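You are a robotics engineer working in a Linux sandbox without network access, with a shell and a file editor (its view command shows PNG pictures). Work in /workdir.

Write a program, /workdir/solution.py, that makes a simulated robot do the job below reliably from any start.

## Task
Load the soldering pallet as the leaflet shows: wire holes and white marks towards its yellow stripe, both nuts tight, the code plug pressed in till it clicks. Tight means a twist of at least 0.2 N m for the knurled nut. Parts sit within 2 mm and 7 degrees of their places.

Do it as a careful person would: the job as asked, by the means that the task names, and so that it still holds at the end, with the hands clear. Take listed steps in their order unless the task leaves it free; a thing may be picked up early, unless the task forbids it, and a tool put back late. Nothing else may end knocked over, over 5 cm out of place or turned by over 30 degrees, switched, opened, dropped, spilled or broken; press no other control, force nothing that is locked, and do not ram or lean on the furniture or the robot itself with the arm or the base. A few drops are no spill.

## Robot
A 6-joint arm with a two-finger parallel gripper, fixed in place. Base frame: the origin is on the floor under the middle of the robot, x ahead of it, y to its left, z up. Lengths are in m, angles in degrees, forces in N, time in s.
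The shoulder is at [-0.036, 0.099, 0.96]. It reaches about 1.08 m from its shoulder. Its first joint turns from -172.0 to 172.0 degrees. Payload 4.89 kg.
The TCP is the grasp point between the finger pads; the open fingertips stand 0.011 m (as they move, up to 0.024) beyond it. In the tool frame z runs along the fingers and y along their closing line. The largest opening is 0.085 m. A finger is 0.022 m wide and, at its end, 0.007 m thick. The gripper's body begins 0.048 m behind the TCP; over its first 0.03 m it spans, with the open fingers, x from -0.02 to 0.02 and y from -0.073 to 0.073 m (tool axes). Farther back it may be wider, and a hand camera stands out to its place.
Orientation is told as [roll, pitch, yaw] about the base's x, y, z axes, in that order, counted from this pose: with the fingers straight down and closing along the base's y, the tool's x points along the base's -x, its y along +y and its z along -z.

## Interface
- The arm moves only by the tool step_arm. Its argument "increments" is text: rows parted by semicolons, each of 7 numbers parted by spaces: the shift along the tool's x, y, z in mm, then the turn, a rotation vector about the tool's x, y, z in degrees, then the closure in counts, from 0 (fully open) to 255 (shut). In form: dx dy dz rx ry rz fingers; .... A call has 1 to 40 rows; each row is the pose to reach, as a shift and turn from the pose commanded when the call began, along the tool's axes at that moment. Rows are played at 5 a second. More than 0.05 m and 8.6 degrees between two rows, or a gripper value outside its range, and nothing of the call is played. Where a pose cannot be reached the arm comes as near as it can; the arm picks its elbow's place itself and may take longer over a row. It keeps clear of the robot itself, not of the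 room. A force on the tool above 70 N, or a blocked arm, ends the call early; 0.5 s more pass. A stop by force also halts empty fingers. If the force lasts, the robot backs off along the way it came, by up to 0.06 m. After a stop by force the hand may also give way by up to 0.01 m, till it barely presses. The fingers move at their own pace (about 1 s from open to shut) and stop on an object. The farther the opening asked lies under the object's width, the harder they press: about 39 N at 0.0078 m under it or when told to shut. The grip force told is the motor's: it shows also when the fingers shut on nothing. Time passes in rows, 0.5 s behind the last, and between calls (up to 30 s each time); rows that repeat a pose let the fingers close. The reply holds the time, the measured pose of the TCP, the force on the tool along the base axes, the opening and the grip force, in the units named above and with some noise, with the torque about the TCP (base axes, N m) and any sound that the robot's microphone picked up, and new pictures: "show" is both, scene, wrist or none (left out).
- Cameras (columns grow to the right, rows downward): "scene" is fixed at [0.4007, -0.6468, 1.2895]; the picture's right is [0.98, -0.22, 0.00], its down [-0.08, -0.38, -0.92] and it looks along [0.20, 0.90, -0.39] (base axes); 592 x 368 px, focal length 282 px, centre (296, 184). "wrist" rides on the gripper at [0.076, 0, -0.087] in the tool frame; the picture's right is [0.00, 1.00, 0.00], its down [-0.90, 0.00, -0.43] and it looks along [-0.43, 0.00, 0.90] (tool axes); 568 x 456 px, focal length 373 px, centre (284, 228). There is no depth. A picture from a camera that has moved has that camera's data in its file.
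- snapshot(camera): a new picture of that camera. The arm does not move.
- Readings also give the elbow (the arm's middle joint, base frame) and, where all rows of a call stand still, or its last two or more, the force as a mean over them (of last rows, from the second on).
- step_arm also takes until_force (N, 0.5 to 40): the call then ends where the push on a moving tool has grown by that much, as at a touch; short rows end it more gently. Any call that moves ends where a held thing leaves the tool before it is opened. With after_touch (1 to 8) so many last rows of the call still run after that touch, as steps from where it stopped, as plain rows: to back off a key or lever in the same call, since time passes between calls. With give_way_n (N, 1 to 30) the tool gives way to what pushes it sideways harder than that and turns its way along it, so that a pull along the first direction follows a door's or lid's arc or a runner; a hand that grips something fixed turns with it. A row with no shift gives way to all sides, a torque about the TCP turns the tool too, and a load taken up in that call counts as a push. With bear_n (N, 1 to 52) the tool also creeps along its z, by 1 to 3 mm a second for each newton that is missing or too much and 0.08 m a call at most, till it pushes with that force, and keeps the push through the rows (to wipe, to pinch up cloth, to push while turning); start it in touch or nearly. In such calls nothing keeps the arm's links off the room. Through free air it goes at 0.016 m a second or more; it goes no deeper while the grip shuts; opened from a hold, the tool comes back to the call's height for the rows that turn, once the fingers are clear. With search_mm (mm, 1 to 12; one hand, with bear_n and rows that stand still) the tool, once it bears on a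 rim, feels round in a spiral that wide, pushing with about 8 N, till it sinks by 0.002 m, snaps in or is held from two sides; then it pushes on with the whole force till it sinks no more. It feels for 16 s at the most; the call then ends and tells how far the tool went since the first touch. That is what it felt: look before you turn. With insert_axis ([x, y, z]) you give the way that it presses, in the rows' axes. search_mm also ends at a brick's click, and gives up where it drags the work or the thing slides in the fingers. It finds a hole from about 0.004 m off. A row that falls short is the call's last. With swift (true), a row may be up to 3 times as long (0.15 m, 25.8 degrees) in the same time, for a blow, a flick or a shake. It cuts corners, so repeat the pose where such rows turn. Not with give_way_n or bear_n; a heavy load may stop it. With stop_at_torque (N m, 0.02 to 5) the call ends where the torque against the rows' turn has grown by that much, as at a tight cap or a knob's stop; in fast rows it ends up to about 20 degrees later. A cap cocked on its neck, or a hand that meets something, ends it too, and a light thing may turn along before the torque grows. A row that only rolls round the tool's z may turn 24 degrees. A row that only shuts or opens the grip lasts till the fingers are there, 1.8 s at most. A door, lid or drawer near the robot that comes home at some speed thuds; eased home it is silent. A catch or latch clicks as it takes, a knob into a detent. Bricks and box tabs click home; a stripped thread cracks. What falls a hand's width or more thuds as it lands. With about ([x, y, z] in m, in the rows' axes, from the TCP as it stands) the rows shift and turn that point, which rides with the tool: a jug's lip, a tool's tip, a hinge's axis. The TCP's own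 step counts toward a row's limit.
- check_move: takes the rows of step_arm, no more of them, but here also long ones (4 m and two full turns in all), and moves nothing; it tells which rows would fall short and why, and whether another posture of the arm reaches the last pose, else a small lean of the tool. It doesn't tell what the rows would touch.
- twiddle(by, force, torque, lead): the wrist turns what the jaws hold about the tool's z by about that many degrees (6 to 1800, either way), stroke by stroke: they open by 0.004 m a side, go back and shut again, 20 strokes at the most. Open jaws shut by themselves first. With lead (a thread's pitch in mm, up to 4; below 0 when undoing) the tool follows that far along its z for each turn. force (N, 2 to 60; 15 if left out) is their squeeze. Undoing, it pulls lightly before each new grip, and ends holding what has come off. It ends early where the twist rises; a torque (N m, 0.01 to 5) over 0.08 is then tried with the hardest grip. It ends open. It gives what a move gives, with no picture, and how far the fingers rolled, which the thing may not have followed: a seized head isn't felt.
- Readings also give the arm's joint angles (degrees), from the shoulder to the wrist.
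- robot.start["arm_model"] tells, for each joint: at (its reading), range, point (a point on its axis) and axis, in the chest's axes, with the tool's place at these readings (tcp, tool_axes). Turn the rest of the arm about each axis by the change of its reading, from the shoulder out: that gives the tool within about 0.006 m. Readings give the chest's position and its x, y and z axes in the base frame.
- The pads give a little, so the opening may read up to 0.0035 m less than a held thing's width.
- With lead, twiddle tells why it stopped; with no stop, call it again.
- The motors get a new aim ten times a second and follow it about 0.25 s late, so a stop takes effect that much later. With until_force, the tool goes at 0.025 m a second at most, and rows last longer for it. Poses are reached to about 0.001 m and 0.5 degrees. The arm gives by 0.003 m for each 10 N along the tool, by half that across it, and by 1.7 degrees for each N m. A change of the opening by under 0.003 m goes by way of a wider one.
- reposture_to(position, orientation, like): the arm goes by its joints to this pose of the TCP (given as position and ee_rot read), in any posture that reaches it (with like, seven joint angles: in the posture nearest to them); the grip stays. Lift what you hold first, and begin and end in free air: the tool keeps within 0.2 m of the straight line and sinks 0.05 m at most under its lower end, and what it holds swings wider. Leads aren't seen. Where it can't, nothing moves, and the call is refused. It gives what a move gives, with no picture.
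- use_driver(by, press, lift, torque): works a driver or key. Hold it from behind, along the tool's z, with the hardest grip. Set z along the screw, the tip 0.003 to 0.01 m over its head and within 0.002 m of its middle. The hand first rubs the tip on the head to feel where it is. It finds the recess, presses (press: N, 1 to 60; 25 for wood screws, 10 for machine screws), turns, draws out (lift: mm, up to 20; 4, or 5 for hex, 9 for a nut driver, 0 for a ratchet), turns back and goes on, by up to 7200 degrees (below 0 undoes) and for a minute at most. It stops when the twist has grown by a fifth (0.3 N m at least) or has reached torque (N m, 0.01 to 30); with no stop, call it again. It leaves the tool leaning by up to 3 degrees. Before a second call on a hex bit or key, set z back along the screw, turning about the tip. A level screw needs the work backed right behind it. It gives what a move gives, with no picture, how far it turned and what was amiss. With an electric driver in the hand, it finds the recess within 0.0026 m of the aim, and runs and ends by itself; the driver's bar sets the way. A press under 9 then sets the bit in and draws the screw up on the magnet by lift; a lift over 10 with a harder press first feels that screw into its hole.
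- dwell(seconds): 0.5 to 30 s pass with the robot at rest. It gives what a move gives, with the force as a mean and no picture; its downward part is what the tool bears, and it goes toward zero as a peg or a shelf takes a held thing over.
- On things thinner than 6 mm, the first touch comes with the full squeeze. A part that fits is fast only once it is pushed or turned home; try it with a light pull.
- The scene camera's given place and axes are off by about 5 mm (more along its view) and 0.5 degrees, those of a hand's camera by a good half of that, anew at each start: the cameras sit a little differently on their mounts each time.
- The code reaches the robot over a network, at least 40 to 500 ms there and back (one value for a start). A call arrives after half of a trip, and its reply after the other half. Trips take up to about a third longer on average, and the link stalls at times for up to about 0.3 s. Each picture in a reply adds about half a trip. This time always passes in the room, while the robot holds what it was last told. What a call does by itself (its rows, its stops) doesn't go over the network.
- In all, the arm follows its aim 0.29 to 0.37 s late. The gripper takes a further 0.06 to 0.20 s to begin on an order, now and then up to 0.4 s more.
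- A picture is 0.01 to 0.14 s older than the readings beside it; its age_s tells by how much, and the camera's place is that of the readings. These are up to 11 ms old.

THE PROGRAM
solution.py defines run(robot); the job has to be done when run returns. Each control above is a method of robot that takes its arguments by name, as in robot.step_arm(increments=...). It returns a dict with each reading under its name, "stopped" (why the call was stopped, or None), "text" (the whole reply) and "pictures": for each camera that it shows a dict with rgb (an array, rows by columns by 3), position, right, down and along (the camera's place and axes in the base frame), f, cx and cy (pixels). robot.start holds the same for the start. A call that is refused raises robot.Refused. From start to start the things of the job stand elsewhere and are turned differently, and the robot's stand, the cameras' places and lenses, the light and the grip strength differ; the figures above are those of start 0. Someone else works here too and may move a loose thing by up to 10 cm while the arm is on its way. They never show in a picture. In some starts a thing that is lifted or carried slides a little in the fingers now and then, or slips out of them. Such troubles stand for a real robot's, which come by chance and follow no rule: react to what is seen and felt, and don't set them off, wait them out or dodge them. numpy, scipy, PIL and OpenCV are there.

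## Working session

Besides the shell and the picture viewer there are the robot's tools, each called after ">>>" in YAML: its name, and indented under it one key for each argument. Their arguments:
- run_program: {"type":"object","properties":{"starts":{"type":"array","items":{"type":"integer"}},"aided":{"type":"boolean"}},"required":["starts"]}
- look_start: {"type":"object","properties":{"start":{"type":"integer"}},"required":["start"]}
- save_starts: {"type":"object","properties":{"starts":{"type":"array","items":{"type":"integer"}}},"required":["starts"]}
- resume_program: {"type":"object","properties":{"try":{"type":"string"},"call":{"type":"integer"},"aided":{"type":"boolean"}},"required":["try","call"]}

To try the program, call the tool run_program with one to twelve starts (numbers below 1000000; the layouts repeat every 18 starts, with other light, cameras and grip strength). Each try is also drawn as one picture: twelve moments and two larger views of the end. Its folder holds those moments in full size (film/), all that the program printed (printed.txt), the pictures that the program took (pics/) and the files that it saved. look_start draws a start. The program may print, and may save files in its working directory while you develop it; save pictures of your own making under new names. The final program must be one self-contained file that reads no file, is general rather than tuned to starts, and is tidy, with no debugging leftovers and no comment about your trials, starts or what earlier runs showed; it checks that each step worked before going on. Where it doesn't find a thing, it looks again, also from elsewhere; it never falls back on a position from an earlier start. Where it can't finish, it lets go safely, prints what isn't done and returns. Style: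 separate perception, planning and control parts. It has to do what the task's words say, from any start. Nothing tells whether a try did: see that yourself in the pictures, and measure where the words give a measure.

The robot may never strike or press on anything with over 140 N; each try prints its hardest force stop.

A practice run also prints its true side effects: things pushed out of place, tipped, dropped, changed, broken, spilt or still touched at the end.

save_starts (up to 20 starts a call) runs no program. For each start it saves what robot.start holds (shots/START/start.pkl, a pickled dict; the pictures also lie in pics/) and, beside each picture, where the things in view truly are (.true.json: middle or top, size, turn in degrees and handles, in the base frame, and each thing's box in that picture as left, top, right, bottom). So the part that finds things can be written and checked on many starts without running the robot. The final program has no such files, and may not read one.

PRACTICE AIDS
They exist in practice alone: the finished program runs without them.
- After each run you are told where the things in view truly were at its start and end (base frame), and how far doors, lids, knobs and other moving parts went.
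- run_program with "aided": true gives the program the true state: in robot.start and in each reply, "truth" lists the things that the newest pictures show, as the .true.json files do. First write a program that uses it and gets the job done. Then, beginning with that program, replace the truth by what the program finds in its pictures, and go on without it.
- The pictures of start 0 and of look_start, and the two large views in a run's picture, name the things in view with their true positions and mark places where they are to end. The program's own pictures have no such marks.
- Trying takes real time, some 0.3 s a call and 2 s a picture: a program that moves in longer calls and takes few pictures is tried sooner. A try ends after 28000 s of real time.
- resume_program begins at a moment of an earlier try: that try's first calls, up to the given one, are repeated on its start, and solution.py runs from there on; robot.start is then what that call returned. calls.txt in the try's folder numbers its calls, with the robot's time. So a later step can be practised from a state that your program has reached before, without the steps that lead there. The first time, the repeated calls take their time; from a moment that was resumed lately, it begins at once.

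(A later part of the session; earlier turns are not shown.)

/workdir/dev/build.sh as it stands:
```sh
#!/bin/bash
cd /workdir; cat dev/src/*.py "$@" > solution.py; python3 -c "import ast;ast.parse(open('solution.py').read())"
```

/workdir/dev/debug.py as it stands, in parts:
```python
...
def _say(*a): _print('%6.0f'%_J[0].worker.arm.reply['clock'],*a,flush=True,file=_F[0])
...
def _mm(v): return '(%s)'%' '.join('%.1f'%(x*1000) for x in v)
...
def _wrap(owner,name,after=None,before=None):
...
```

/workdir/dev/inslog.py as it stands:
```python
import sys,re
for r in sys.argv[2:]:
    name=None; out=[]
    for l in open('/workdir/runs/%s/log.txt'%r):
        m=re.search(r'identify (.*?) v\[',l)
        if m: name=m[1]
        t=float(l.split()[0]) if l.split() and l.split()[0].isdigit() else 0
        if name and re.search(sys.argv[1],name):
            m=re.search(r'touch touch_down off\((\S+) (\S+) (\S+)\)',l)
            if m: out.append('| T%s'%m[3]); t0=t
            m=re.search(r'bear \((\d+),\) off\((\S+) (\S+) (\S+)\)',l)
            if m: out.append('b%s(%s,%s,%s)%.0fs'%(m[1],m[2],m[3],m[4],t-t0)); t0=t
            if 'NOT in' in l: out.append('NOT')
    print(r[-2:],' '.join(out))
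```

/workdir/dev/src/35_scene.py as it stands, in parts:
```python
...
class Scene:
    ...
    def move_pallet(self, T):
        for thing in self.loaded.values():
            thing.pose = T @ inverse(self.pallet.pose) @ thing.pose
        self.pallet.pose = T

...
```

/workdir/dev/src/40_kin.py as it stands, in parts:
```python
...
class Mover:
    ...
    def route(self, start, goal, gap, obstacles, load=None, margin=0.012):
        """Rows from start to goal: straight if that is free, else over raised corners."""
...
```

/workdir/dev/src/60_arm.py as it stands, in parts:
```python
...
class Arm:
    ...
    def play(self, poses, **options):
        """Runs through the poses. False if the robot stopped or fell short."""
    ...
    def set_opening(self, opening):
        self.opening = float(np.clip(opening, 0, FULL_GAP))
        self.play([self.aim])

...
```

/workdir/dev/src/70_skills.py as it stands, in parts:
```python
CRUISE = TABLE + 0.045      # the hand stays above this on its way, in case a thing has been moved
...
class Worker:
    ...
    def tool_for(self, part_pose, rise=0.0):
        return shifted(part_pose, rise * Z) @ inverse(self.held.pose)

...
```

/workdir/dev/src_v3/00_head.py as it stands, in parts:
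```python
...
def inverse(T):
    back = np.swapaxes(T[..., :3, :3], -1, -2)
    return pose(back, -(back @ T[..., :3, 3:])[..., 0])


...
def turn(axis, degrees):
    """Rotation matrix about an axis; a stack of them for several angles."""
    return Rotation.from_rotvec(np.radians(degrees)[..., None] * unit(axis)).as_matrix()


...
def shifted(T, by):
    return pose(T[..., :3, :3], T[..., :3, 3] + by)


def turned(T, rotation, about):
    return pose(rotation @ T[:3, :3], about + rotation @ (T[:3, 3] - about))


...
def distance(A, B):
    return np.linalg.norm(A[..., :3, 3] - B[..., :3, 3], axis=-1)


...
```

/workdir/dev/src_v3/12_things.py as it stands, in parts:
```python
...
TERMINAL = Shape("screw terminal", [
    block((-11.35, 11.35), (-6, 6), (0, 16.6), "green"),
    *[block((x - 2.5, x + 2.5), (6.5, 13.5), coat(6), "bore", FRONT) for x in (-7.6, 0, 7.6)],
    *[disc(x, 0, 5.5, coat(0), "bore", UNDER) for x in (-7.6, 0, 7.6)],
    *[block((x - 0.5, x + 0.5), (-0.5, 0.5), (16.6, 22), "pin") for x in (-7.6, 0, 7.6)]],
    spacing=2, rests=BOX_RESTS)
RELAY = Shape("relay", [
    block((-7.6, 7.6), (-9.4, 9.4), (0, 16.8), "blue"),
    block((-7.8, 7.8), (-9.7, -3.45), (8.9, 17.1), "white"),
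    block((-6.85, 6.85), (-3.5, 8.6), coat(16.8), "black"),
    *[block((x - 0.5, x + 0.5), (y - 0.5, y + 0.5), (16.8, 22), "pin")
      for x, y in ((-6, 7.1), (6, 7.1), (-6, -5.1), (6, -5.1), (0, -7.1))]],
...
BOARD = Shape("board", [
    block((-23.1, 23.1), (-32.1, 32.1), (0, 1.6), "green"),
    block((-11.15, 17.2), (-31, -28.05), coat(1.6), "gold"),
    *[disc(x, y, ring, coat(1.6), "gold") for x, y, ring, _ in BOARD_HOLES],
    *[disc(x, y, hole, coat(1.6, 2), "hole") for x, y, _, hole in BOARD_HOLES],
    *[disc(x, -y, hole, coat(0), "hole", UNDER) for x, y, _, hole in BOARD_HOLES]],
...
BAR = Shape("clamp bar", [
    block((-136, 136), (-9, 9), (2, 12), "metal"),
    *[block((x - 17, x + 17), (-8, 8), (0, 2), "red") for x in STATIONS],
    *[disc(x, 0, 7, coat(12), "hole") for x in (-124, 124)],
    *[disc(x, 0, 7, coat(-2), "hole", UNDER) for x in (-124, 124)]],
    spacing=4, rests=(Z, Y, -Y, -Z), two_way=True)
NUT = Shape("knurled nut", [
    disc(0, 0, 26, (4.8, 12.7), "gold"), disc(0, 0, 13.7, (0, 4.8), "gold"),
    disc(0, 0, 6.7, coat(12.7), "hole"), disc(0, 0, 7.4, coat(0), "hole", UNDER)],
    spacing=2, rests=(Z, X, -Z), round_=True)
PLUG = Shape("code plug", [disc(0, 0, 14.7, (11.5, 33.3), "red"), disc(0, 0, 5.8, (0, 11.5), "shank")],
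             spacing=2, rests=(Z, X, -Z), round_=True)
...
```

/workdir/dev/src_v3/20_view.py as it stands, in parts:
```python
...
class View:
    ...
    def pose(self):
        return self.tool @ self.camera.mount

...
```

```bash
cd /workdir; S="54 58 59 60 61 63 65 68 69 71"; for s in $S; do echo == $s; grep -E 'STOP|KEY|!! Set|NOT in place|GONE|press home' runs/016_start$s/log.txt | cut -c1-130 | head -12; done; R=$(for s in $S; do echo 016_start$s; done); for k in 'terminal|relay' board; do echo $k; python3 dev/inslog.py $k $R; done
```

```text
== 54
  1322   KEY heard snap
== 58
   166 !! Setback: the fingers didn't close on the screw terminal as they should.
   190   GONE screw terminal [30, 27, 29, 28] e0.00 a-0.97 view 0.99 (0.7 0.4 0.0) 
   392   STOP stopped in row 4: the held thing left the tool; the commanded pose is now the measured one [-0.7, -0.3, 0.9]
   392 !! Setback: the relay has slipped out of the fingers.
  1255   KEY heard snap
== 59
  1077   KEY heard snap
== 60
  1149   KEY heard snap
== 61
   755 !! Setback: the clamp bar has slipped out of the fingers.
   757   STOP stopped in row 3: the held thing left the tool; the commanded pose is now the measured one [-0.2, -0.4, -0.5]
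  1337   KEY heard snap
== 63
   769   KEY heard thud
   769   STOP stopped in row 19: the held thing left the tool; the commanded pose is now the measured one [0.2, 0.0, 0.1]
   769 !! Setback: the knurled nut has slipped out of the fingers.
  1289   KEY heard snap
== 65
  1072   KEY heard snap
== 68
  1311   KEY heard snap
== 69
   849  NOT in place knurled nut v[112] e0.63 a0.85 w0.96 (-0.8 -1.2 0.0) [-0.0 -0.0 -14.5]  true:(1.1 -0.1 -1.0) tilt 0/0 yaw 146
   879 !! Setback: the knurled nut is not where it was thought to be.
  1302   KEY heard snap
== 71
   880 !! Setback: the clamp bar didn't come free.
   953   STOP stopped in row 13: the held thing left the tool; the commanded pose is now the measured one [-0.8, 0.5, -0.6]
   953 !! Setback: the clamp bar has slipped out of the fingers.
  1527   KEY heard snap
terminal|relay
54 | T-1.0 | T3.8 b8(-0.7,-0.1,-1.4)2s | T-0.3 | T-0.6 | T-0.4 | T-0.2
58 | T-0.5 | T0.2 | T-0.3 | T0.9 | T0.4 | T0.3
59 | T-0.4 | T0.1 | T-0.6 | T5.1 b8(0.1,0.4,0.7)2s | T0.1 | T-0.1
60 | T-0.3 | T5.2 b8(-0.3,-0.3,0.2)2s | T4.9 b8(0.0,0.0,0.0)2s | T6.7 b8(0.4,-0.0,4.0)1s b10(0.8,-0.2,1.1)6s | T-0.2 | T5.1 b8(0.2,0.6,4.6)1s b10(-0.6,-0.1,-0.3)10s
61 | T-0.1 | T-0.4 | T-0.1 | T0.1 | T0.3 | T-0.6
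63 | T6.0 b8(0.6,-0.2,0.9)1s | T0.0 | T-0.2 | T0.2 | T0.4 | T0.8
65 | T4.0 b8(0.2,0.5,-0.9)1s | T4.1 b8(-0.1,0.5,-0.5)2s | T5.1 b8(0.1,0.4,0.5)2s | T5.0 b8(-0.1,-0.2,-0.3)1s | T4.5 b8(-0.2,-0.0,-0.5)2s | T4.9 b8(-0.1,0.3,0.4)1s
68 | T-0.4 | T4.8 b8(-0.2,-0.2,0.1)1s | T1.1 | T-0.3 | T-0.1 | T-0.1
69 | T-0.0 | T0.3 | T-0.2 | T-0.1 | T0.8 | T5.8 b8(0.0,0.3,0.8)1s
71 | T3.6 b8(0.1,0.3,-0.7)2s | T-0.4 | T0.2 | T7.1 b8(0.6,0.1,5.8)2s b10(0.5,-0.5,1.3)17s | T5.1 b8(0.2,0.6,0.3)2s | T0.1
board
54 | T5.7 b8(-0.1,0.2,0.1)1s | T7.0 b8(-0.1,-0.5,1.9)1s | T8.9 b8(-1.0,2.9,8.8)2s b10(0.0,-0.4,-0.2)5s
58 | T0.1 | T0.2 | T0.2
59 | T0.4 | T5.1 b8(-0.0,0.2,-0.3)1s | T0.3
60 | T4.3 b8(-0.1,0.5,0.1)1s | T0.5 | T5.2 b8(-0.3,0.2,0.2)1s
61 | T-0.0 | T0.1 | T0.3
63 | T0.2 | T0.1 | T0.1
65 | T0.1 | T0.4 | T0.0
68 | T-0.0 | T0.1 | T0.1
69 | T4.4 b8(-0.8,-0.1,-0.1)1s | T6.1 b8(0.1,-0.2,-0.0)1s | T0.1
71 | T0.4 | T0.3 | T0.3
```

```bash
cd /workdir; f(){ echo "== $1"; grep -v -E 'truth \[|spin' runs/016_start$1/log.txt | awk -v a=$2 -v b=$3 '$1>=a && $1<=b' | cut -c1-160; }; f 71 835 1090;  f 61 725 850
```

```text
== 71
   849 identify clamp bar v[98, 99, 100] lead 0.41 e0.72 a0.64 at (-157.4 -312.1 20.3) tilt 66  true:(-0.2 -0.6 -0.7) tilt 63/66 yaw -87.0/-86.7
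   849  pick D  c4.9 w18 tip(-5.6 0.0 8.2) tilt 66>0 play 2/4
   878   touch lift  F[0.0, 0.6, 2.3] gap 18.0 short 18.5 
   878  let go  F[0.0, 0.6, 2.3] gap 18.0
   880 !! Setback: the clamp bar didn't come free.
   888   pallet moved (0.3 0.4 0.0) [0.0 0.0 0.1]
   894   pallet moved (-0.1 -0.4 0.0) [-0.0 -0.0 -0.1]
   908 stock v104-107 nut:1.71 nut:1.67 plug:1.44 bar:1.36 missing []
   924 identify clamp bar v[108, 109, 110] lead 0.32 e0.75 a0.51 at (-157.4 -311.9 20.3) tilt 68  true:(-0.1 0.3 -0.7) tilt 67/68 yaw -87.0/-86.6
   924  pick A50  c5.8 w12 tip(-5.6 -3.3 6.0) tilt 22>40 play 7/2
   950  lifted gap 12.0 grip 21
   953   STOP stopped in row 13: the held thing left the tool; the commanded pose is now the measured one [-0.8, 0.5, -0.6]
   953 !! Setback: the clamp bar has slipped out of the fingers.
   959   pallet moved (-0.6 -0.1 -0.0) [0.0 0.0 -0.0]
   980 stock v114-117 nut:1.71 nut:1.67 plug:1.44 bar:1.53 missing []
   998 identify clamp bar v[118, 119, 120] lead 0.31 e0.85 a0.66 at (-107.6 -268.2 20.3) tilt 11  true:(0.6 -0.4 0.3) tilt 11/11 yaw -39.0/141.3
   998  pick D  c1.6 w18 tip(0.0 0.0 6.2) tilt 11>0 play 7/4
  1023  lifted gap 18.0 grip 22
  1029  in hand v122 e0.97 a0.41 moved (0.1 0.0 -0.4) [0.0 -0.5 -0.1] gap 18.0  true:(0.2 -0.3 0.7) tilt 0/0 yaw 90.0/-89.6
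  1032  in hand v123 e1.00 a0.74 moved (-0.0 -0.0 -0.1) [-0.0 0.1 0.0] gap 18.0  true:(0.3 0.5 0.7) tilt 1/0 yaw 90.0/-89.6
  1036  over off(-0.8 0.1 20.8) [0.0 0.3 0.2] F[0.2, -0.5, -1.3] gap 18.0
  1039   touch touch_down off(-0.8 0.1 7.9) [0.0 0.3 0.2] F[-0.5, -0.3, -1.1] gap 18.0 short 10.9 
  1041   bear (8,) off(-0.6 0.6 0.6) [0.0 0.4 0.2] F[-2.8, -3.3, 8.0] gap 18.0 None 
  1043   eased off(-0.6 0.6 0.6) [0.0 0.4 0.2] F[0.0, -0.5, 2.3] gap 18.0
  1043  let go off(-0.6 0.6 0.6) [0.0 0.4 0.2] F[0.0, -0.5, 2.3] gap 18.0
  1047  in place clamp bar v[124] e0.86 a0.97 w0.80 (0.8 0.4 0.0) [-0.0 0.0 0.1]  true:(-0.7 -0.2 -0.4) tilt 0/0 yaw 90.0/-89.8
  1060  in place clamp bar v[125, 126, 127] e0.71 a0.57 w0.89 (-1.2 0.2 0.5) [-0.5 -0.1 0.1]  true:(-0.7 -0.4 -0.4) tilt 0/0 yaw 90.0/-89.8
  1074 identify knurled nut v[128, 129, 130] lead 0.40 e0.79 a0.89 at (-208.2 -25.6 6.2) tilt 0  true:(0.1 -0.1 0.2) tilt 0/0 yaw 71.0/5.9
  1074  pick D  c0.2 w26 tip(-0.0 0.0 4.6) tilt 0>0 play 7/4
== 61
   742  lifted gap 12.1 grip 25
   748  in hand v95 e0.66 a0.17 moved (-0.0 0.7 -1.7) [0.3 -2.2 -0.1] gap 10.1  true:(0.5 3.0 3.5) tilt 44/50 yaw 0.0/-178.5
   755   touch set_down  F[-0.4, 3.6, 3.8] gap 0.0 short 12.4 
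   755 !! Setback: the clamp bar has slipped out of the fingers.
   757   STOP stopped in row 3: the held thing left the tool; the commanded pose is now the measured one [-0.2, -0.4, -0.5]
   780 stock v98-101 nut:1.83 nut:1.80 plug:1.50 bar:1.69 missing []
   805 identify clamp bar v[102, 103, 104] lead 0.29 e0.88 a0.66 at (-51.3 -212.6 20.6) tilt 0  true:(-0.4 0.2 -0.4) tilt 0/0 yaw 0.0/0.4
   805  pick D  c1.6 w18 tip(0.0 0.0 6.2) tilt 0>0 play 7/4
   826  lifted gap 18.0 grip 29
   830  in hand v106 e0.91 a0.11 moved (-0.0 0.1 0.4) [0.1 0.1 0.0] gap 18.0  true:(0.4 -0.1 -0.9) tilt 0/0 yaw 90.0/89.8
   833  in hand v107 e0.97 a0.48 moved (-0.1 -0.0 0.1) [-0.0 0.6 0.0] gap 18.0  true:(0.5 -0.1 -0.6) tilt 0/1 yaw 90.0/89.7
   837  over off(-0.3 0.4 20.9) [0.1 -0.1 -0.2] F[-0.4, -0.2, -1.7] gap 18.0
   842   touch touch_down off(0.2 0.3 -0.8) [0.1 -0.4 -0.1] F[-0.2, 0.0, 0.3] gap 18.0 short 2.3 
   842  let go off(0.2 0.3 -0.8) [0.1 -0.4 -0.1] F[-0.2, 0.0, 0.3] gap 18.0
   847  in place clamp bar v[108] e0.91 a0.98 w0.81 (1.3 0.2 0.0) [0.0 0.0 -0.0]  true:(-0.0 -0.2 -0.4) tilt 0/0 yaw 90.0/-90.0
```

```bash
cd /workdir/dev; cat > fault.py <<'E'


# ---- dev only: fault injection
import zlib as _z
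_FA={}
def _setup(robot):
    rng=np.random.default_rng(_z.crc32(np.ascontiguousarray(robot.start['pictures']['wrist']['rgb']).tobytes()))
    counts={TERMINAL:3,RELAY:3,BOARD:3,BAR:1,NUT:2,PLUG:1}; shapes=list(counts)
    _FA.update(rng=rng,drops={(shapes[i],int(rng.integers(counts[shapes[i]]))) for i in rng.permutation(6)[:3]},seen={},shift=int(rng.integers(1,13)),n=0)
    _say('FAULTS',[(s.name,i) for s,i in _FA['drops']],_FA['shift']); _CAP[0]=2900
def _fault(w,place):
    rng=_FA['rng']; k=_FA['seen'].get(place.shape,0); _FA['seen'][place.shape]=k+1; _FA['n']+=1
    if (place.shape,k) in _FA['drops']:
        twin=inverse(w.plan.pallet)@w.plan.end; high=max(place.entry+.02,CRUISE+.02-w.plan.end[2,3])
        rows=w.route(w.tool_for(w.scene.pallet.pose@twin,high))
        if rows is not None:
            d=distance(rows,rows[-1]); far=rng.choice([0.0,0.03,0.06]); w.arm.play(rows[:int(np.argmax(d<=far+1e-6))+1])
            o=w.arm.opening; w.arm.set_opening(w.plan.width+.012); w.arm.set_opening(o); _say('FAULT dropped',place.shape.name,far)
    elif _FA['n']>=_FA['shift']>0:
        _FA['shift']=0; size=rng.choice([.012,.03,.07]); T=w.scene.pallet.pose
        by=size*turn(Z,rng.uniform(0,360))@X; spin=rng.uniform(-1,1)*size*150
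        w.scene.move_pallet(shifted(turned(T,turn(Z,spin),T[:3,3]),by)); _say('FAULT pallet belief',_mm(by),'%.1f'%spin)
_wrap(Worker,'bring_to',None,_fault)
_print0=print
def print(*a):
    if 'Setback' in str(a[0]): _say('!!',*a)
    else: _print0(*a)
E
./build.sh dev/debug.py dev/fault.py
```

```text
(no output)
```

>>> run_program:
  starts: [76,77,78,83,85,94,101,82]
  aided: true

```text
start 76: the program ran to its end; ended at 1556 s after 722 calls; force stops 0; side effects: none; picture: runs/017_start76/film.png
truly, at the start (base frame, m): relay board middle [0.51, 0.553, 0.754], turned -88.0 degrees; cube relay middle [0.427, 0.401, 0.751], turned 144.0 degrees; relay board middle [0.512, 0.473, 0.754], turned 92.0 degrees; screw terminal middle [0.431, 0.567, 0.751], turned 162.0 degrees; cube relay middle [0.424, 0.515, 0.751], turned 54.0 degrees; relay board middle [0.515, 0.393, 0.754], turned -88.0 degrees; clamp bar middle [0.581, 0.238, 0.761], turned 0.0 degrees; knurled nut middle [0.522, 0.28, 0.746], turned -34.0 degrees; code plug middle [0.467, 0.289, 0.757], turned -156.0 degrees
truly, at the end (base frame, m): screw terminal middle [0.603, 0.507, 0.765], turned -90.0 degrees; relay board middle [0.625, 0.435, 0.772], turned -90.0 degrees; cube relay middle [0.639, 0.435, 0.765], turned -90.0 degrees; relay board middle [0.625, 0.363, 0.772], turned -90.0 degrees; cube relay middle [0.639, 0.507, 0.765], turned -90.0 degrees; relay board middle [0.624, 0.507, 0.772], turned -90.0 degrees; clamp bar middle [0.62, 0.436, 0.778], turned 90.0 degrees; knurled nut middle [0.62, 0.311, 0.791], turned 138.0 degrees; code plug middle [0.663, 0.313, 0.766], turned -115.0 degrees; soldering pallet middle [0.624, 0.435, 0.766], turned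 -90.0 degrees; small board rest middle [0.512, 0.473, 0.746], turned -88.0 degrees; leaflet middle [0.871, 0.439, 0.873], turned -90.0 degrees; flat parts block middle [0.555, 0.657, 0.744], turned -90.0 degrees; clamp parts block middle [0.575, 0.21, 0.747], turned -90.0 degrees
truly, parts that move: blue mailer left inner wall turns from 90 (shut) to 0 (open) degrees: 0 at the start, 0 to 0 on the way, 0 at the end; blue mailer left wall top turns from 90 (shut) to 0 (open) degrees: 0 at the start, 0 to 0 on the way, 0 at the end; blue mailer left outer wall turns from 90 (shut) to 0 (open) degrees: -0 at the start, -0 to -0 on the way, -0 at the end; blue mailer left front ear turns from 90 (shut) to 0 (open) degrees: -0 at the start, -0 to -0 on the way, -0 at the end; blue mailer left back ear turns from 90 (shut) to 0 (open) degrees: 0 at the start, 0 to 0 on the way, 0 at the end; blue mailer left lid wing turns from 90 (shut) to 0 (open) degrees: 0 at the start, 0 to 0 on the way, 0 at the end; blue mailer back wall turns from 90 (shut) to 0 (open) degrees: -0 at the start, -0 to -0 on the way, -0 at the end; blue mailer lid turns from 90 (shut) to 0 (open) degrees: -0 at the start, -0 to -0 on the way, -0 at the end
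1556 The pallet is loaded.
1556 cpu 131 s, 190 views, 205 MB

start 77: the program ran to its end; ended at 1944 s after 824 calls; force stops 0; side effects: none; picture: runs/017_start77/film.png
truly, at the start (base frame, m): screw terminal middle [0.614, 0.612, 0.755], turned -125.0 degrees; cube relay middle [0.75, 0.574, 0.751], turned 170.0 degrees; relay board middle [0.547, 0.408, 0.754], turned -102.0 degrees; cube relay middle [0.794, 0.515, 0.751], turned 42.0 degrees; relay board middle [0.531, 0.33, 0.754], turned 78.0 degrees; screw terminal middle [0.613, 0.512, 0.759], turned -11.0 degrees; cube relay middle [0.473, 0.473, 0.751], turned 166.0 degrees; relay board middle [0.515, 0.251, 0.754], turned -102.0 degrees; clamp bar middle [0.706, -0.011, 0.746], turned 168.0 degrees; knurled nut middle [0.45, 0.1, 0.746], turned 65.0 degrees; knurled nut middle [0.646, 0.135, 0.761], turned 174.0 degrees; code plug middle [0.447, 0.178, 0.757], turned 64.0 degrees; blue mailer left front ear middle [0.5, -0.15, 0.741], turned to -0.0 degrees (shut 90.0, open 0.0); blue mailer left outer wall middle [0.585, -0.142, 0.741], turned to -0.0 degrees (shut 90.0, open 0.0); blue mailer left wall top middle [0.585, -0.109, 0.741], turned to 0.0 degrees (shut 90.0, open 0.0); blue mailer left inner wall middle [0.585, -0.077, 0.741], turned to 0.0 degrees (shut 90.0, open 0.0)
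truly, at the end (base frame, m): screw terminal middle [0.655, 0.407, 0.765], turned -90.0 degrees; cube relay middle [0.69, 0.408, 0.765], turned -90.0 degrees; relay board middle [0.676, 0.335, 0.772], turned -90.0 degrees; cube relay middle [0.691, 0.335, 0.765], turned -90.0 degrees; relay board middle [0.676, 0.407, 0.772], turned -90.0 degrees; relay board middle [0.676, 0.263, 0.772], turned -90.0 degrees; clamp bar middle [0.671, 0.335, 0.778], turned -90.0 degrees; knurled nut middle [0.671, 0.211, 0.791], turned -88.0 degrees; knurled nut middle [0.67, 0.459, 0.791], turned -9.0 degrees; code plug middle [0.714, 0.213, 0.766], turned 26.0 degrees; soldering pallet middle [0.676, 0.335, 0.766], turned -90.0 degrees; small board rest middle [0.531, 0.33, 0.746], turned -102.0 degrees; flat parts block middle [0.62, 0.551, 0.744], turned -93.0 degrees; leaflet middle [0.941, 0.317, 0.873], turned -85.0 degrees; clamp parts block middle [0.641, 0.117, 0.747], turned -92.0 degrees
truly, parts that move: blue mailer left front ear turns from 90 (shut) to 0 (open) degrees: -0 at the start, -0 to -0 on the way, -0 at the end; blue mailer left outer wall turns from 90 (shut) to 0 (open) degrees: -0 at the start, -0 to -0 on the way, -0 at the end; blue mailer left wall top turns from 90 (shut) to 0 (open) degrees: 0 at the start, 0 to 0 on the way, 0 at the end; blue mailer left inner wall turns from 90 (shut) to 0 (open) degrees: 0 at the start, 0 to 0 on the way, 0 at the end; blue mailer left back ear turns from 90 (shut) to 0 (open) degrees: 0 at the start, 0 to 0 on the way, 0 at the end; blue mailer front wall turns from 90 (shut) to 0 (open) degrees: 0 at the start, 0 to 0 on the way, 0 at the end; blue mailer left lid wing turns from 90 (shut) to 0 (open) degrees: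 0 at the start, 0 to 0 on the way, 0 at the end
1944 The pallet is loaded.
1944 cpu 171 s, 242 views, 205 MB

start 78: the program ran to its end; ended at 659 s after 235 calls; force stops 0; side effects: none; picture: runs/017_start78/film.png
truly, at the start (base frame, m): screw terminal middle [0.371, 0.651, 0.751], turned -97.0 degrees; cube relay middle [0.485, 0.481, 0.751], turned -42.0 degrees; relay board middle [0.417, 0.514, 0.754], turned -93.0 degrees; screw terminal middle [0.486, 0.528, 0.751], turned 76.0 degrees; cube relay middle [0.483, 0.574, 0.751], turned -177.0 degrees; relay board middle [0.414, 0.434, 0.754], turned 87.0 degrees; screw terminal middle [0.698, 0.508, 0.751], turned 153.0 degrees; cube relay middle [0.593, 0.692, 0.759], turned -2.0 degrees; relay board middle [0.41, 0.354, 0.754], turned -93.0 degrees; clamp bar middle [0.412, 0.117, 0.76], turned 115.0 degrees; knurled nut middle [0.691, 0.319, 0.746], turned -162.0 degrees; knurled nut middle [0.452, 0.282, 0.746], turned -127.0 degrees; code plug middle [0.544, 0.111, 0.757], turned -125.0 degrees; small board rest middle [0.414, 0.434, 0.746], turned -93.0 degrees; soldering pallet middle [0.575, 0.435, 0.766], turned -90.0 degrees; clamp parts block middle [0.525, 0.21, 0.747], turned -90.0 degrees
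truly, at the end (base frame, m): screw terminal middle [0.554, 0.507, 0.765], turned -90.0 degrees; cube relay middle [0.482, 0.482, 0.751], turned -34.0 degrees; relay board middle [0.417, 0.514, 0.754], turned -93.0 degrees; screw terminal middle [0.505, 0.483, 0.746], turned 170.0 degrees; cube relay middle [0.483, 0.574, 0.751], turned -177.0 degrees; relay board middle [0.414, 0.434, 0.754], turned 87.0 degrees; screw terminal middle [0.698, 0.508, 0.751], turned 153.0 degrees; cube relay middle [0.593, 0.692, 0.759], turned -2.0 degrees; relay board middle [0.41, 0.354, 0.754], turned -93.0 degrees; knurled nut middle [0.691, 0.319, 0.746], turned -162.0 degrees; soldering pallet middle [0.575, 0.435, 0.766], turned -90.0 degrees; small board rest middle [0.414, 0.434, 0.746], turned -93.0 degrees; flat parts block middle [0.5, 0.663, 0.744], turned -90.0 degrees; clamp parts block middle [0.525, 0.21, 0.747], turned -90.0 degrees; leaflet middle [0.848, 0.381, 0.873], turned -92.0 degrees
truly, parts that move: blue mailer left inner wall turns from 90 (shut) to 0 (open) degrees: 0 at the start, 0 to 0 on the way, 0 at the end
658 Not done: a screw terminal is not in its place; a screw terminal is not in its place; a relay is not in its place; a relay is not in its place; a rela
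658 cpu 97 s, 98 views, 212 MB

start 83: the program ran to its end; ended at 1585 s after 776 calls; force stops 0; side effects: none; picture: runs/017_start83/film.png
truly, at the start (base frame, m): screw terminal middle [0.456, 0.362, 0.751], turned 30.0 degrees; relay board middle [0.535, 0.415, 0.754], turned -90.0 degrees; screw terminal middle [0.774, 0.411, 0.751], turned -27.0 degrees; cube relay middle [0.451, 0.46, 0.751], turned -75.0 degrees; relay board middle [0.535, 0.335, 0.754], turned 90.0 degrees; relay board middle [0.535, 0.255, 0.754], turned -90.0 degrees; clamp bar middle [0.72, 0.099, 0.761], turned -1.0 degrees; knurled nut middle [0.506, 0.068, 0.761], turned 165.0 degrees; knurled nut middle [0.713, 0.039, 0.746], turned 17.0 degrees; code plug middle [0.596, 0.245, 0.757], turned -12.0 degrees; small board rest middle [0.535, 0.335, 0.746], turned -90.0 degrees; clamp parts block middle [0.625, 0.11, 0.747], turned -90.0 degrees; plug carton middle [0.492, -0.025, 0.748], turned -85.0 degrees; soldering pallet middle [0.675, 0.335, 0.766], turned -90.0 degrees; blue mailer left inner wall middle [0.585, -0.077, 0.741], turned to 0.0 degrees (shut 90.0, open 0.0)
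truly, at the end (base frame, m): cube relay middle [0.689, 0.407, 0.765], turned -90.0 degrees; relay board middle [0.675, 0.335, 0.772], turned -90.0 degrees; cube relay middle [0.69, 0.335, 0.765], turned -90.0 degrees; relay board middle [0.675, 0.263, 0.772], turned -90.0 degrees; screw terminal middle [0.653, 0.406, 0.765], turned -90.0 degrees; relay board middle [0.674, 0.407, 0.772], turned -90.0 degrees; clamp bar middle [0.67, 0.335, 0.778], turned 90.0 degrees; knurled nut middle [0.67, 0.211, 0.791], turned -179.0 degrees; knurled nut middle [0.669, 0.459, 0.791], turned 53.0 degrees; code plug middle [0.713, 0.213, 0.766], turned 124.0 degrees; soldering pallet middle [0.674, 0.335, 0.766], turned -90.0 degrees; small board rest middle [0.535, 0.335, 0.746], turned -90.0 degrees; flat parts block middle [0.636, 0.553, 0.744], turned -89.0 degrees; leaflet middle [0.93, 0.366, 0.873], turned -94.0 degrees; clamp parts block middle [0.625, 0.11, 0.747], turned -90.0 degrees
truly, parts that move: blue mailer left inner wall turns from 90 (shut) to 0 (open) degrees: 0 at the start, 0 to 0 on the way, 0 at the end; blue mailer left wall top turns from 90 (shut) to 0 (open) degrees: 0 at the start, 0 to 0 on the way, 0 at the end; blue mailer left outer wall turns from 90 (shut) to 0 (open) degrees: -0 at the start, -0 to -0 on the way, -0 at the end; blue mailer left front ear turns from 90 (shut) to 0 (open) degrees: -0 at the start, -0 to -0 on the way, -0 at the end; blue mailer left back ear turns from 90 (shut) to 0 (open) degrees: 0 at the start, 0 to 0 on the way, 0 at the end; blue mailer left lid wing turns from 90 (shut) to 0 (open) degrees: 0 at the start, 0 to 0 on the way, 0 at the end; blue mailer back wall turns from 90 (shut) to 0 (open) degrees: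 -0 at the start, -0 to -0 on the way, -0 at the end
1585 The pallet is loaded.
1585 cpu 161 s, 216 views, 204 MB

start 85: the program ran to its end; ended at 2903 s after 1262 calls; force stops 0; side effects: none; picture: runs/017_start85/film.png
truly, at the start (base frame, m): relay board middle [0.485, 0.465, 0.754], turned -90.0 degrees; relay board middle [0.485, 0.385, 0.754], turned 90.0 degrees; cube relay middle [0.729, 0.367, 0.751], turned 173.0 degrees; relay board middle [0.485, 0.305, 0.754], turned -90.0 degrees; clamp bar middle [0.583, 0.194, 0.761], turned 5.0 degrees; knurled nut middle [0.489, 0.064, 0.746], turned -56.0 degrees; clamp parts block middle [0.58, 0.166, 0.747], turned -85.0 degrees; blue mailer left inner wall middle [0.535, -0.027, 0.741], turned to 0.0 degrees (shut 90.0, open 0.0); board case middle [0.705, 0.01, 0.748], turned -6.0 degrees; plug carton middle [0.442, 0.025, 0.748], turned -85.0 degrees; blue mailer left wall top middle [0.535, -0.059, 0.741], turned to 0.0 degrees (shut 90.0, open 0.0); blue mailer left outer wall middle [0.535, -0.092, 0.741], turned to -0.0 degrees (shut 90.0, open 0.0); blue mailer left back ear middle [0.62, -0.1, 0.741], turned to 0.0 degrees (shut 90.0, open 0.0); blue mailer left front ear middle [0.45, -0.1, 0.741], turned to -0.0 degrees (shut 90.0, open 0.0); blue mailer left lid wing middle [0.706, -0.111, 0.741], turned to 0.0 degrees (shut 90.0, open 0.0); soldering pallet middle [0.625, 0.385, 0.766], turned -90.0 degrees
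truly, at the end (base frame, m): screw terminal middle [0.603, 0.385, 0.765], turned -90.0 degrees; cube relay middle [0.64, 0.457, 0.765], turned -90.0 degrees; relay board middle [0.624, 0.313, 0.772], turned -90.0 degrees; cube relay middle [0.639, 0.313, 0.765], turned -90.0 degrees; relay board middle [0.624, 0.385, 0.772], turned -91.0 degrees; screw terminal middle [0.603, 0.313, 0.765], turned -90.0 degrees; cube relay middle [0.639, 0.385, 0.765], turned -90.0 degrees; relay board middle [0.624, 0.457, 0.772], turned -90.0 degrees; clamp bar middle [0.62, 0.385, 0.778], turned 90.0 degrees; knurled nut middle [0.619, 0.261, 0.791], turned -60.0 degrees; knurled nut middle [0.62, 0.509, 0.791], turned 92.0 degrees; soldering pallet middle [0.624, 0.385, 0.766], turned -90.0 degrees; small board rest middle [0.485, 0.385, 0.746], turned -90.0 degrees; leaflet middle [0.866, 0.376, 0.873], turned -89.0 degrees; clamp parts block middle [0.58, 0.166, 0.747], turned -85.0 degrees; flat parts block middle [0.555, 0.607, 0.744], turned -90.0 degrees
truly, parts that move: blue mailer left inner wall turns from 90 (shut) to 0 (open) degrees: 0 at the start, 0 to 0 on the way, 0 at the end; blue mailer left wall top turns from 90 (shut) to 0 (open) degrees: 0 at the start, 0 to 0 on the way, 0 at the end; blue mailer left outer wall turns from 90 (shut) to 0 (open) degrees: -0 at the start, -0 to -0 on the way, -0 at the end; blue mailer left back ear turns from 90 (shut) to 0 (open) degrees: 0 at the start, 0 to 0 on the way, 0 at the end; blue mailer left front ear turns from 90 (shut) to 0 (open) degrees: -0 at the start, -0 to -0 on the way, -0 at the end; blue mailer left lid wing turns from 90 (shut) to 0 (open) degrees: 0 at the start, 0 to 0 on the way, 0 at the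 end; blue mailer back wall turns from 90 (shut) to 0 (open) degrees: -0 at the start, -0 to -0 on the way, -0 at the end; blue mailer front wall turns from 90 (shut) to 0 (open) degrees: 0 at the start, 0 to 0 on the way, 0 at the end
2903 CAP
2903 cpu 660 s, 442 views, 220 MB

start 94: the program ran to its end; ended at 2901 s after 1244 calls; force stops 0; side effects: none; picture: runs/017_start94/film.png
truly, at the start (base frame, m): relay board middle [0.51, 0.553, 0.754], turned -88.0 degrees; relay board middle [0.512, 0.473, 0.754], turned 92.0 degrees; relay board middle [0.515, 0.393, 0.754], turned -88.0 degrees; clamp bar middle [0.581, 0.238, 0.761], turned 0.0 degrees; knurled nut middle [0.745, 0.183, 0.746], turned 115.0 degrees; blue mailer left wall top middle [0.535, -0.009, 0.741], turned to 0.0 degrees (shut 90.0, open 0.0); blue mailer left outer wall middle [0.535, -0.042, 0.741], turned to -0.0 degrees (shut 90.0, open 0.0); blue mailer left inner wall middle [0.535, 0.023, 0.741], turned to 0.0 degrees (shut 90.0, open 0.0); blue mailer left back ear middle [0.62, -0.05, 0.741], turned to 0.0 degrees (shut 90.0, open 0.0); blue mailer left front ear middle [0.45, -0.05, 0.741], turned to -0.0 degrees (shut 90.0, open 0.0); plug carton middle [0.442, 0.075, 0.748], turned -85.0 degrees; blue mailer middle [0.535, -0.165, 0.741], turned -90.0 degrees; board case middle [0.705, 0.06, 0.748], turned -6.0 degrees; blue mailer back wall middle [0.621, -0.165, 0.741], turned to -0.0 degrees (shut 90.0, open 0.0); blue mailer left lid wing middle [0.706, -0.061, 0.741], turned to 0.0 degrees (shut 90.0, open 0.0); blue mailer front wall middle [0.449, -0.165, 0.741], turned to 0.0 degrees (shut 90.0, open 0.0)
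truly, at the end (base frame, m): relay board middle [0.625, 0.435, 0.772], turned -90.0 degrees; relay board middle [0.625, 0.507, 0.772], turned -91.0 degrees; relay board middle [0.624, 0.363, 0.772], turned -90.0 degrees; clamp bar middle [0.62, 0.434, 0.778], turned 90.0 degrees; knurled nut middle [0.619, 0.311, 0.791], turned 135.0 degrees; knurled nut middle [0.62, 0.559, 0.791], turned 67.0 degrees; code plug middle [0.647, 0.27, 0.748], turned -90.0 degrees; clamp parts block middle [0.575, 0.21, 0.747], turned -90.0 degrees; blue mailer left inner wall middle [0.535, 0.023, 0.741], turned to 0.0 degrees (shut 90.0, open 0.0); board case middle [0.705, 0.06, 0.748], turned -6.0 degrees; plug carton middle [0.442, 0.075, 0.748], turned -85.0 degrees; blue mailer left wall top middle [0.535, -0.009, 0.741], turned to 0.0 degrees (shut 90.0, open 0.0); blue mailer left outer wall middle [0.535, -0.042, 0.741], turned to -0.0 degrees (shut 90.0, open 0.0); blue mailer left back ear middle [0.62, -0.05, 0.741], turned to 0.0 degrees (shut 90.0, open 0.0); blue mailer left front ear middle [0.45, -0.05, 0.741], turned to -0.0 degrees (shut 90.0, open 0.0); blue mailer left lid wing middle [0.706, -0.061, 0.741], turned to 0.0 degrees (shut 90.0, open 0.0)
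truly, parts that move: blue mailer left wall top turns from 90 (shut) to 0 (open) degrees: 0 at the start, 0 to 0 on the way, 0 at the end; blue mailer left outer wall turns from 90 (shut) to 0 (open) degrees: -0 at the start, -0 to -0 on the way, -0 at the end; blue mailer left inner wall turns from 90 (shut) to 0 (open) degrees: 0 at the start, 0 to 0 on the way, 0 at the end; blue mailer left back ear turns from 90 (shut) to 0 (open) degrees: 0 at the start, 0 to 0 on the way, 0 at the end; blue mailer left front ear turns from 90 (shut) to 0 (open) degrees: -0 at the start, -0 to -0 on the way, -0 at the end; blue mailer back wall turns from 90 (shut) to 0 (open) degrees: -0 at the start, -0 to -0 on the way, -0 at the end; blue mailer left lid wing turns from 90 (shut) to 0 (open) degrees: 0 at the start, 0 to 0 on the way, 0 at the end; blue mailer front wall turns from 90 (shut) to 0 (open) degrees: 0 at the start, 0 to 0 on the way, 0 at the end
2901 CAP
2901 cpu 563 s, 432 views, 231 MB

start 101: the program ran to its end; ended at 1657 s after 820 calls; force stops 0; side effects: none; picture: runs/017_start101/film.png
truly, at the start (base frame, m): screw terminal middle [0.456, 0.362, 0.751], turned 30.0 degrees; cube relay middle [0.484, 0.543, 0.751], turned 100.0 degrees; relay board middle [0.535, 0.415, 0.754], turned -90.0 degrees; screw terminal middle [0.774, 0.411, 0.751], turned -27.0 degrees; cube relay middle [0.451, 0.46, 0.751], turned -75.0 degrees; relay board middle [0.535, 0.335, 0.754], turned 90.0 degrees; screw terminal middle [0.476, 0.581, 0.751], turned 176.0 degrees; cube relay middle [0.562, 0.556, 0.759], turned -169.0 degrees; relay board middle [0.535, 0.255, 0.754], turned -90.0 degrees; clamp bar middle [0.72, 0.099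, 0.761], turned -1.0 degrees; knurled nut middle [0.506, 0.068, 0.761], turned 165.0 degrees; knurled nut middle [0.713, 0.039, 0.746], turned 17.0 degrees; code plug middle [0.596, 0.245, 0.757], turned -12.0 degrees; plug carton middle [0.492, -0.025, 0.748], turned -85.0 degrees; blue mailer left front ear middle [0.5, -0.15, 0.741], turned to -0.0 degrees (shut 90.0, open 0.0); blue mailer left inner wall middle [0.585, -0.077, 0.741], turned to 0.0 degrees (shut 90.0, open 0.0)
truly, at the end (base frame, m): cube relay middle [0.691, 0.407, 0.765], turned -90.0 degrees; relay board middle [0.676, 0.407, 0.772], turned -90.0 degrees; cube relay middle [0.69, 0.335, 0.765], turned -90.0 degrees; relay board middle [0.675, 0.263, 0.772], turned -90.0 degrees; screw terminal middle [0.655, 0.407, 0.765], turned -90.0 degrees; relay board middle [0.675, 0.335, 0.772], turned -90.0 degrees; clamp bar middle [0.671, 0.335, 0.778], turned 90.0 degrees; knurled nut middle [0.669, 0.211, 0.791], turned 165.0 degrees; knurled nut middle [0.671, 0.459, 0.791], turned -75.0 degrees; code plug middle [0.712, 0.212, 0.766], turned -11.0 degrees; soldering pallet middle [0.675, 0.335, 0.766], turned -90.0 degrees; small board rest middle [0.535, 0.335, 0.746], turned -90.0 degrees; flat parts block middle [0.636, 0.553, 0.744], turned -89.0 degrees; leaflet middle [0.93, 0.366, 0.873], turned -94.0 degrees; clamp parts block middle [0.625, 0.11, 0.747], turned -90.0 degrees
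truly, parts that move: blue mailer left front ear turns from 90 (shut) to 0 (open) degrees: -0 at the start, -0 to -0 on the way, -0 at the end; blue mailer left inner wall turns from 90 (shut) to 0 (open) degrees: 0 at the start, 0 to 0 on the way, 0 at the end; blue mailer left wall top turns from 90 (shut) to 0 (open) degrees: 0 at the start, 0 to 0 on the way, 0 at the end; blue mailer left back ear turns from 90 (shut) to 0 (open) degrees: 0 at the start, 0 to 0 on the way, 0 at the end
1657 The pallet is loaded.
1657 cpu 163 s, 228 views, 213 MB

start 82: the program ran to its end; ended at 1698 s after 835 calls; force stops 0; side effects: none; picture: runs/017_start82/film.png
truly, at the start (base frame, m): relay board middle [0.466, 0.486, 0.754], turned -89.0 degrees; relay board middle [0.467, 0.406, 0.754], turned 91.0 degrees; relay board middle [0.468, 0.326, 0.754], turned -89.0 degrees; clamp bar middle [0.563, 0.096, 0.756], turned 86.0 degrees; knurled nut middle [0.716, 0.267, 0.75], turned -115.0 degrees; code plug middle [0.72, 0.442, 0.757], turned -161.0 degrees; blue mailer left inner wall middle [0.535, 0.023, 0.742], turned to -0.0 degrees (shut 90.0, open 0.0); board case middle [0.705, 0.06, 0.748], turned -6.0 degrees; blue mailer left wall top middle [0.535, -0.009, 0.741], turned to 0.0 degrees (shut 90.0, open 0.0); clamp parts block middle [0.562, 0.223, 0.747], turned -90.0 degrees; plug carton middle [0.442, 0.075, 0.748], turned -85.0 degrees; blue mailer left outer wall middle [0.535, -0.042, 0.741], turned to -0.0 degrees (shut 90.0, open 0.0); blue mailer left back ear middle [0.62, -0.05, 0.741], turned to 0.0 degrees (shut 90.0, open 0.0); blue mailer left front ear middle [0.45, -0.05, 0.741], turned to -0.0 degrees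 (shut 90.0, open 0.0); blue mailer left lid wing middle [0.706, -0.061, 0.741], turned to 0.0 degrees (shut 90.0, open 0.0); blue mailer back wall middle [0.621, -0.165, 0.741], turned to 0.0 degrees (shut 90.0, open 0.0)
truly, at the end (base frame, m): relay board middle [0.625, 0.434, 0.772], turned -90.0 degrees; cube relay middle [0.639, 0.434, 0.765], turned -90.0 degrees; relay board middle [0.625, 0.362, 0.772], turned -90.0 degrees; screw terminal middle [0.604, 0.506, 0.765], turned -90.0 degrees; cube relay middle [0.64, 0.506, 0.765], turned -90.0 degrees; relay board middle [0.625, 0.506, 0.772], turned -90.0 degrees; clamp bar middle [0.62, 0.434, 0.778], turned -90.0 degrees; knurled nut middle [0.619, 0.31, 0.791], turned -165.0 degrees; code plug middle [0.662, 0.312, 0.766], turned -122.0 degrees; soldering pallet middle [0.625, 0.434, 0.766], turned -90.0 degrees; small board rest middle [0.467, 0.406, 0.746], turned -89.0 degrees; leaflet middle [0.874, 0.461, 0.873], turned -94.0 degrees; flat parts block middle [0.555, 0.657, 0.744], turned -90.0 degrees; clamp parts block middle [0.562, 0.223, 0.747], turned -90.0 degrees
truly, parts that move: blue mailer left inner wall turns from 90 (shut) to 0 (open) degrees: -0 at the start, -0 to -0 on the way, -0 at the end; blue mailer left wall top turns from 90 (shut) to 0 (open) degrees: 0 at the start, 0 to 0 on the way, 0 at the end; blue mailer left outer wall turns from 90 (shut) to 0 (open) degrees: -0 at the start, -0 to -0 on the way, -0 at the end; blue mailer left back ear turns from 90 (shut) to 0 (open) degrees: 0 at the start, 0 to 0 on the way, 0 at the end; blue mailer left front ear turns from 90 (shut) to 0 (open) degrees: -0 at the start, -0 to -0 on the way, -0 at the end; blue mailer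 left lid wing turns from 90 (shut) to 0 (open) degrees: 0 at the start, 0 to 0 on the way, 0 at the end; blue mailer back wall turns from 90 (shut) to 0 (open) degrees: 0 at the start, 0 to 0 on the way, 0 at the end; blue mailer lid turns from 90 (shut) to 0 (open) degrees: -0 at the start, -0 to -0 on the way, -0 at the end
1698 The pallet is loaded.
1698 cpu 157 s, 236 views, 205 MB
```

```bash
cd /workdir; ls; ls runs | tail -30; wc -l dev/src/*; ls runs/017_start78; wc -l runs/017_start*/log.txt
```

```text
data
dev
pics
runs
shots
solution.py
start0
view
014_start5
014_start6
015_start37
015_start38
015_start39
015_start43
015_start44
015_start46
015_start48
015_start49
015_start51
015_start52
016_start54
016_start58
016_start59
016_start60
016_start61
016_start63
016_start65
016_start68
016_start69
016_start71
017_start101
017_start76
017_start77
017_start78
017_start82
017_start83
017_start85
017_start94
   104 dev/src/00_head.py
   224 dev/src/10_shapes.py
   113 dev/src/12_things.py
    51 dev/src/15_hand.py
   157 dev/src/20_view.py
   266 dev/src/25_fit.py
   220 dev/src/30_survey.py
   193 dev/src/35_scene.py
   197 dev/src/40_kin.py
   334 dev/src/50_grip.py
   100 dev/src/60_arm.py
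   365 dev/src/70_skills.py
   280 dev/src/80_job.py
  2604 total
calls.txt
film
film.png
log.txt
pics
printed.txt
solution.py
views.pkl
   251 runs/017_start101/log.txt
   234 runs/017_start76/log.txt
   249 runs/017_start77/log.txt
    53 runs/017_start78/log.txt
   247 runs/017_start82/log.txt
   229 runs/017_start83/log.txt
   340 runs/017_start85/log.txt
   328 runs/017_start94/log.txt
  1931 total
```

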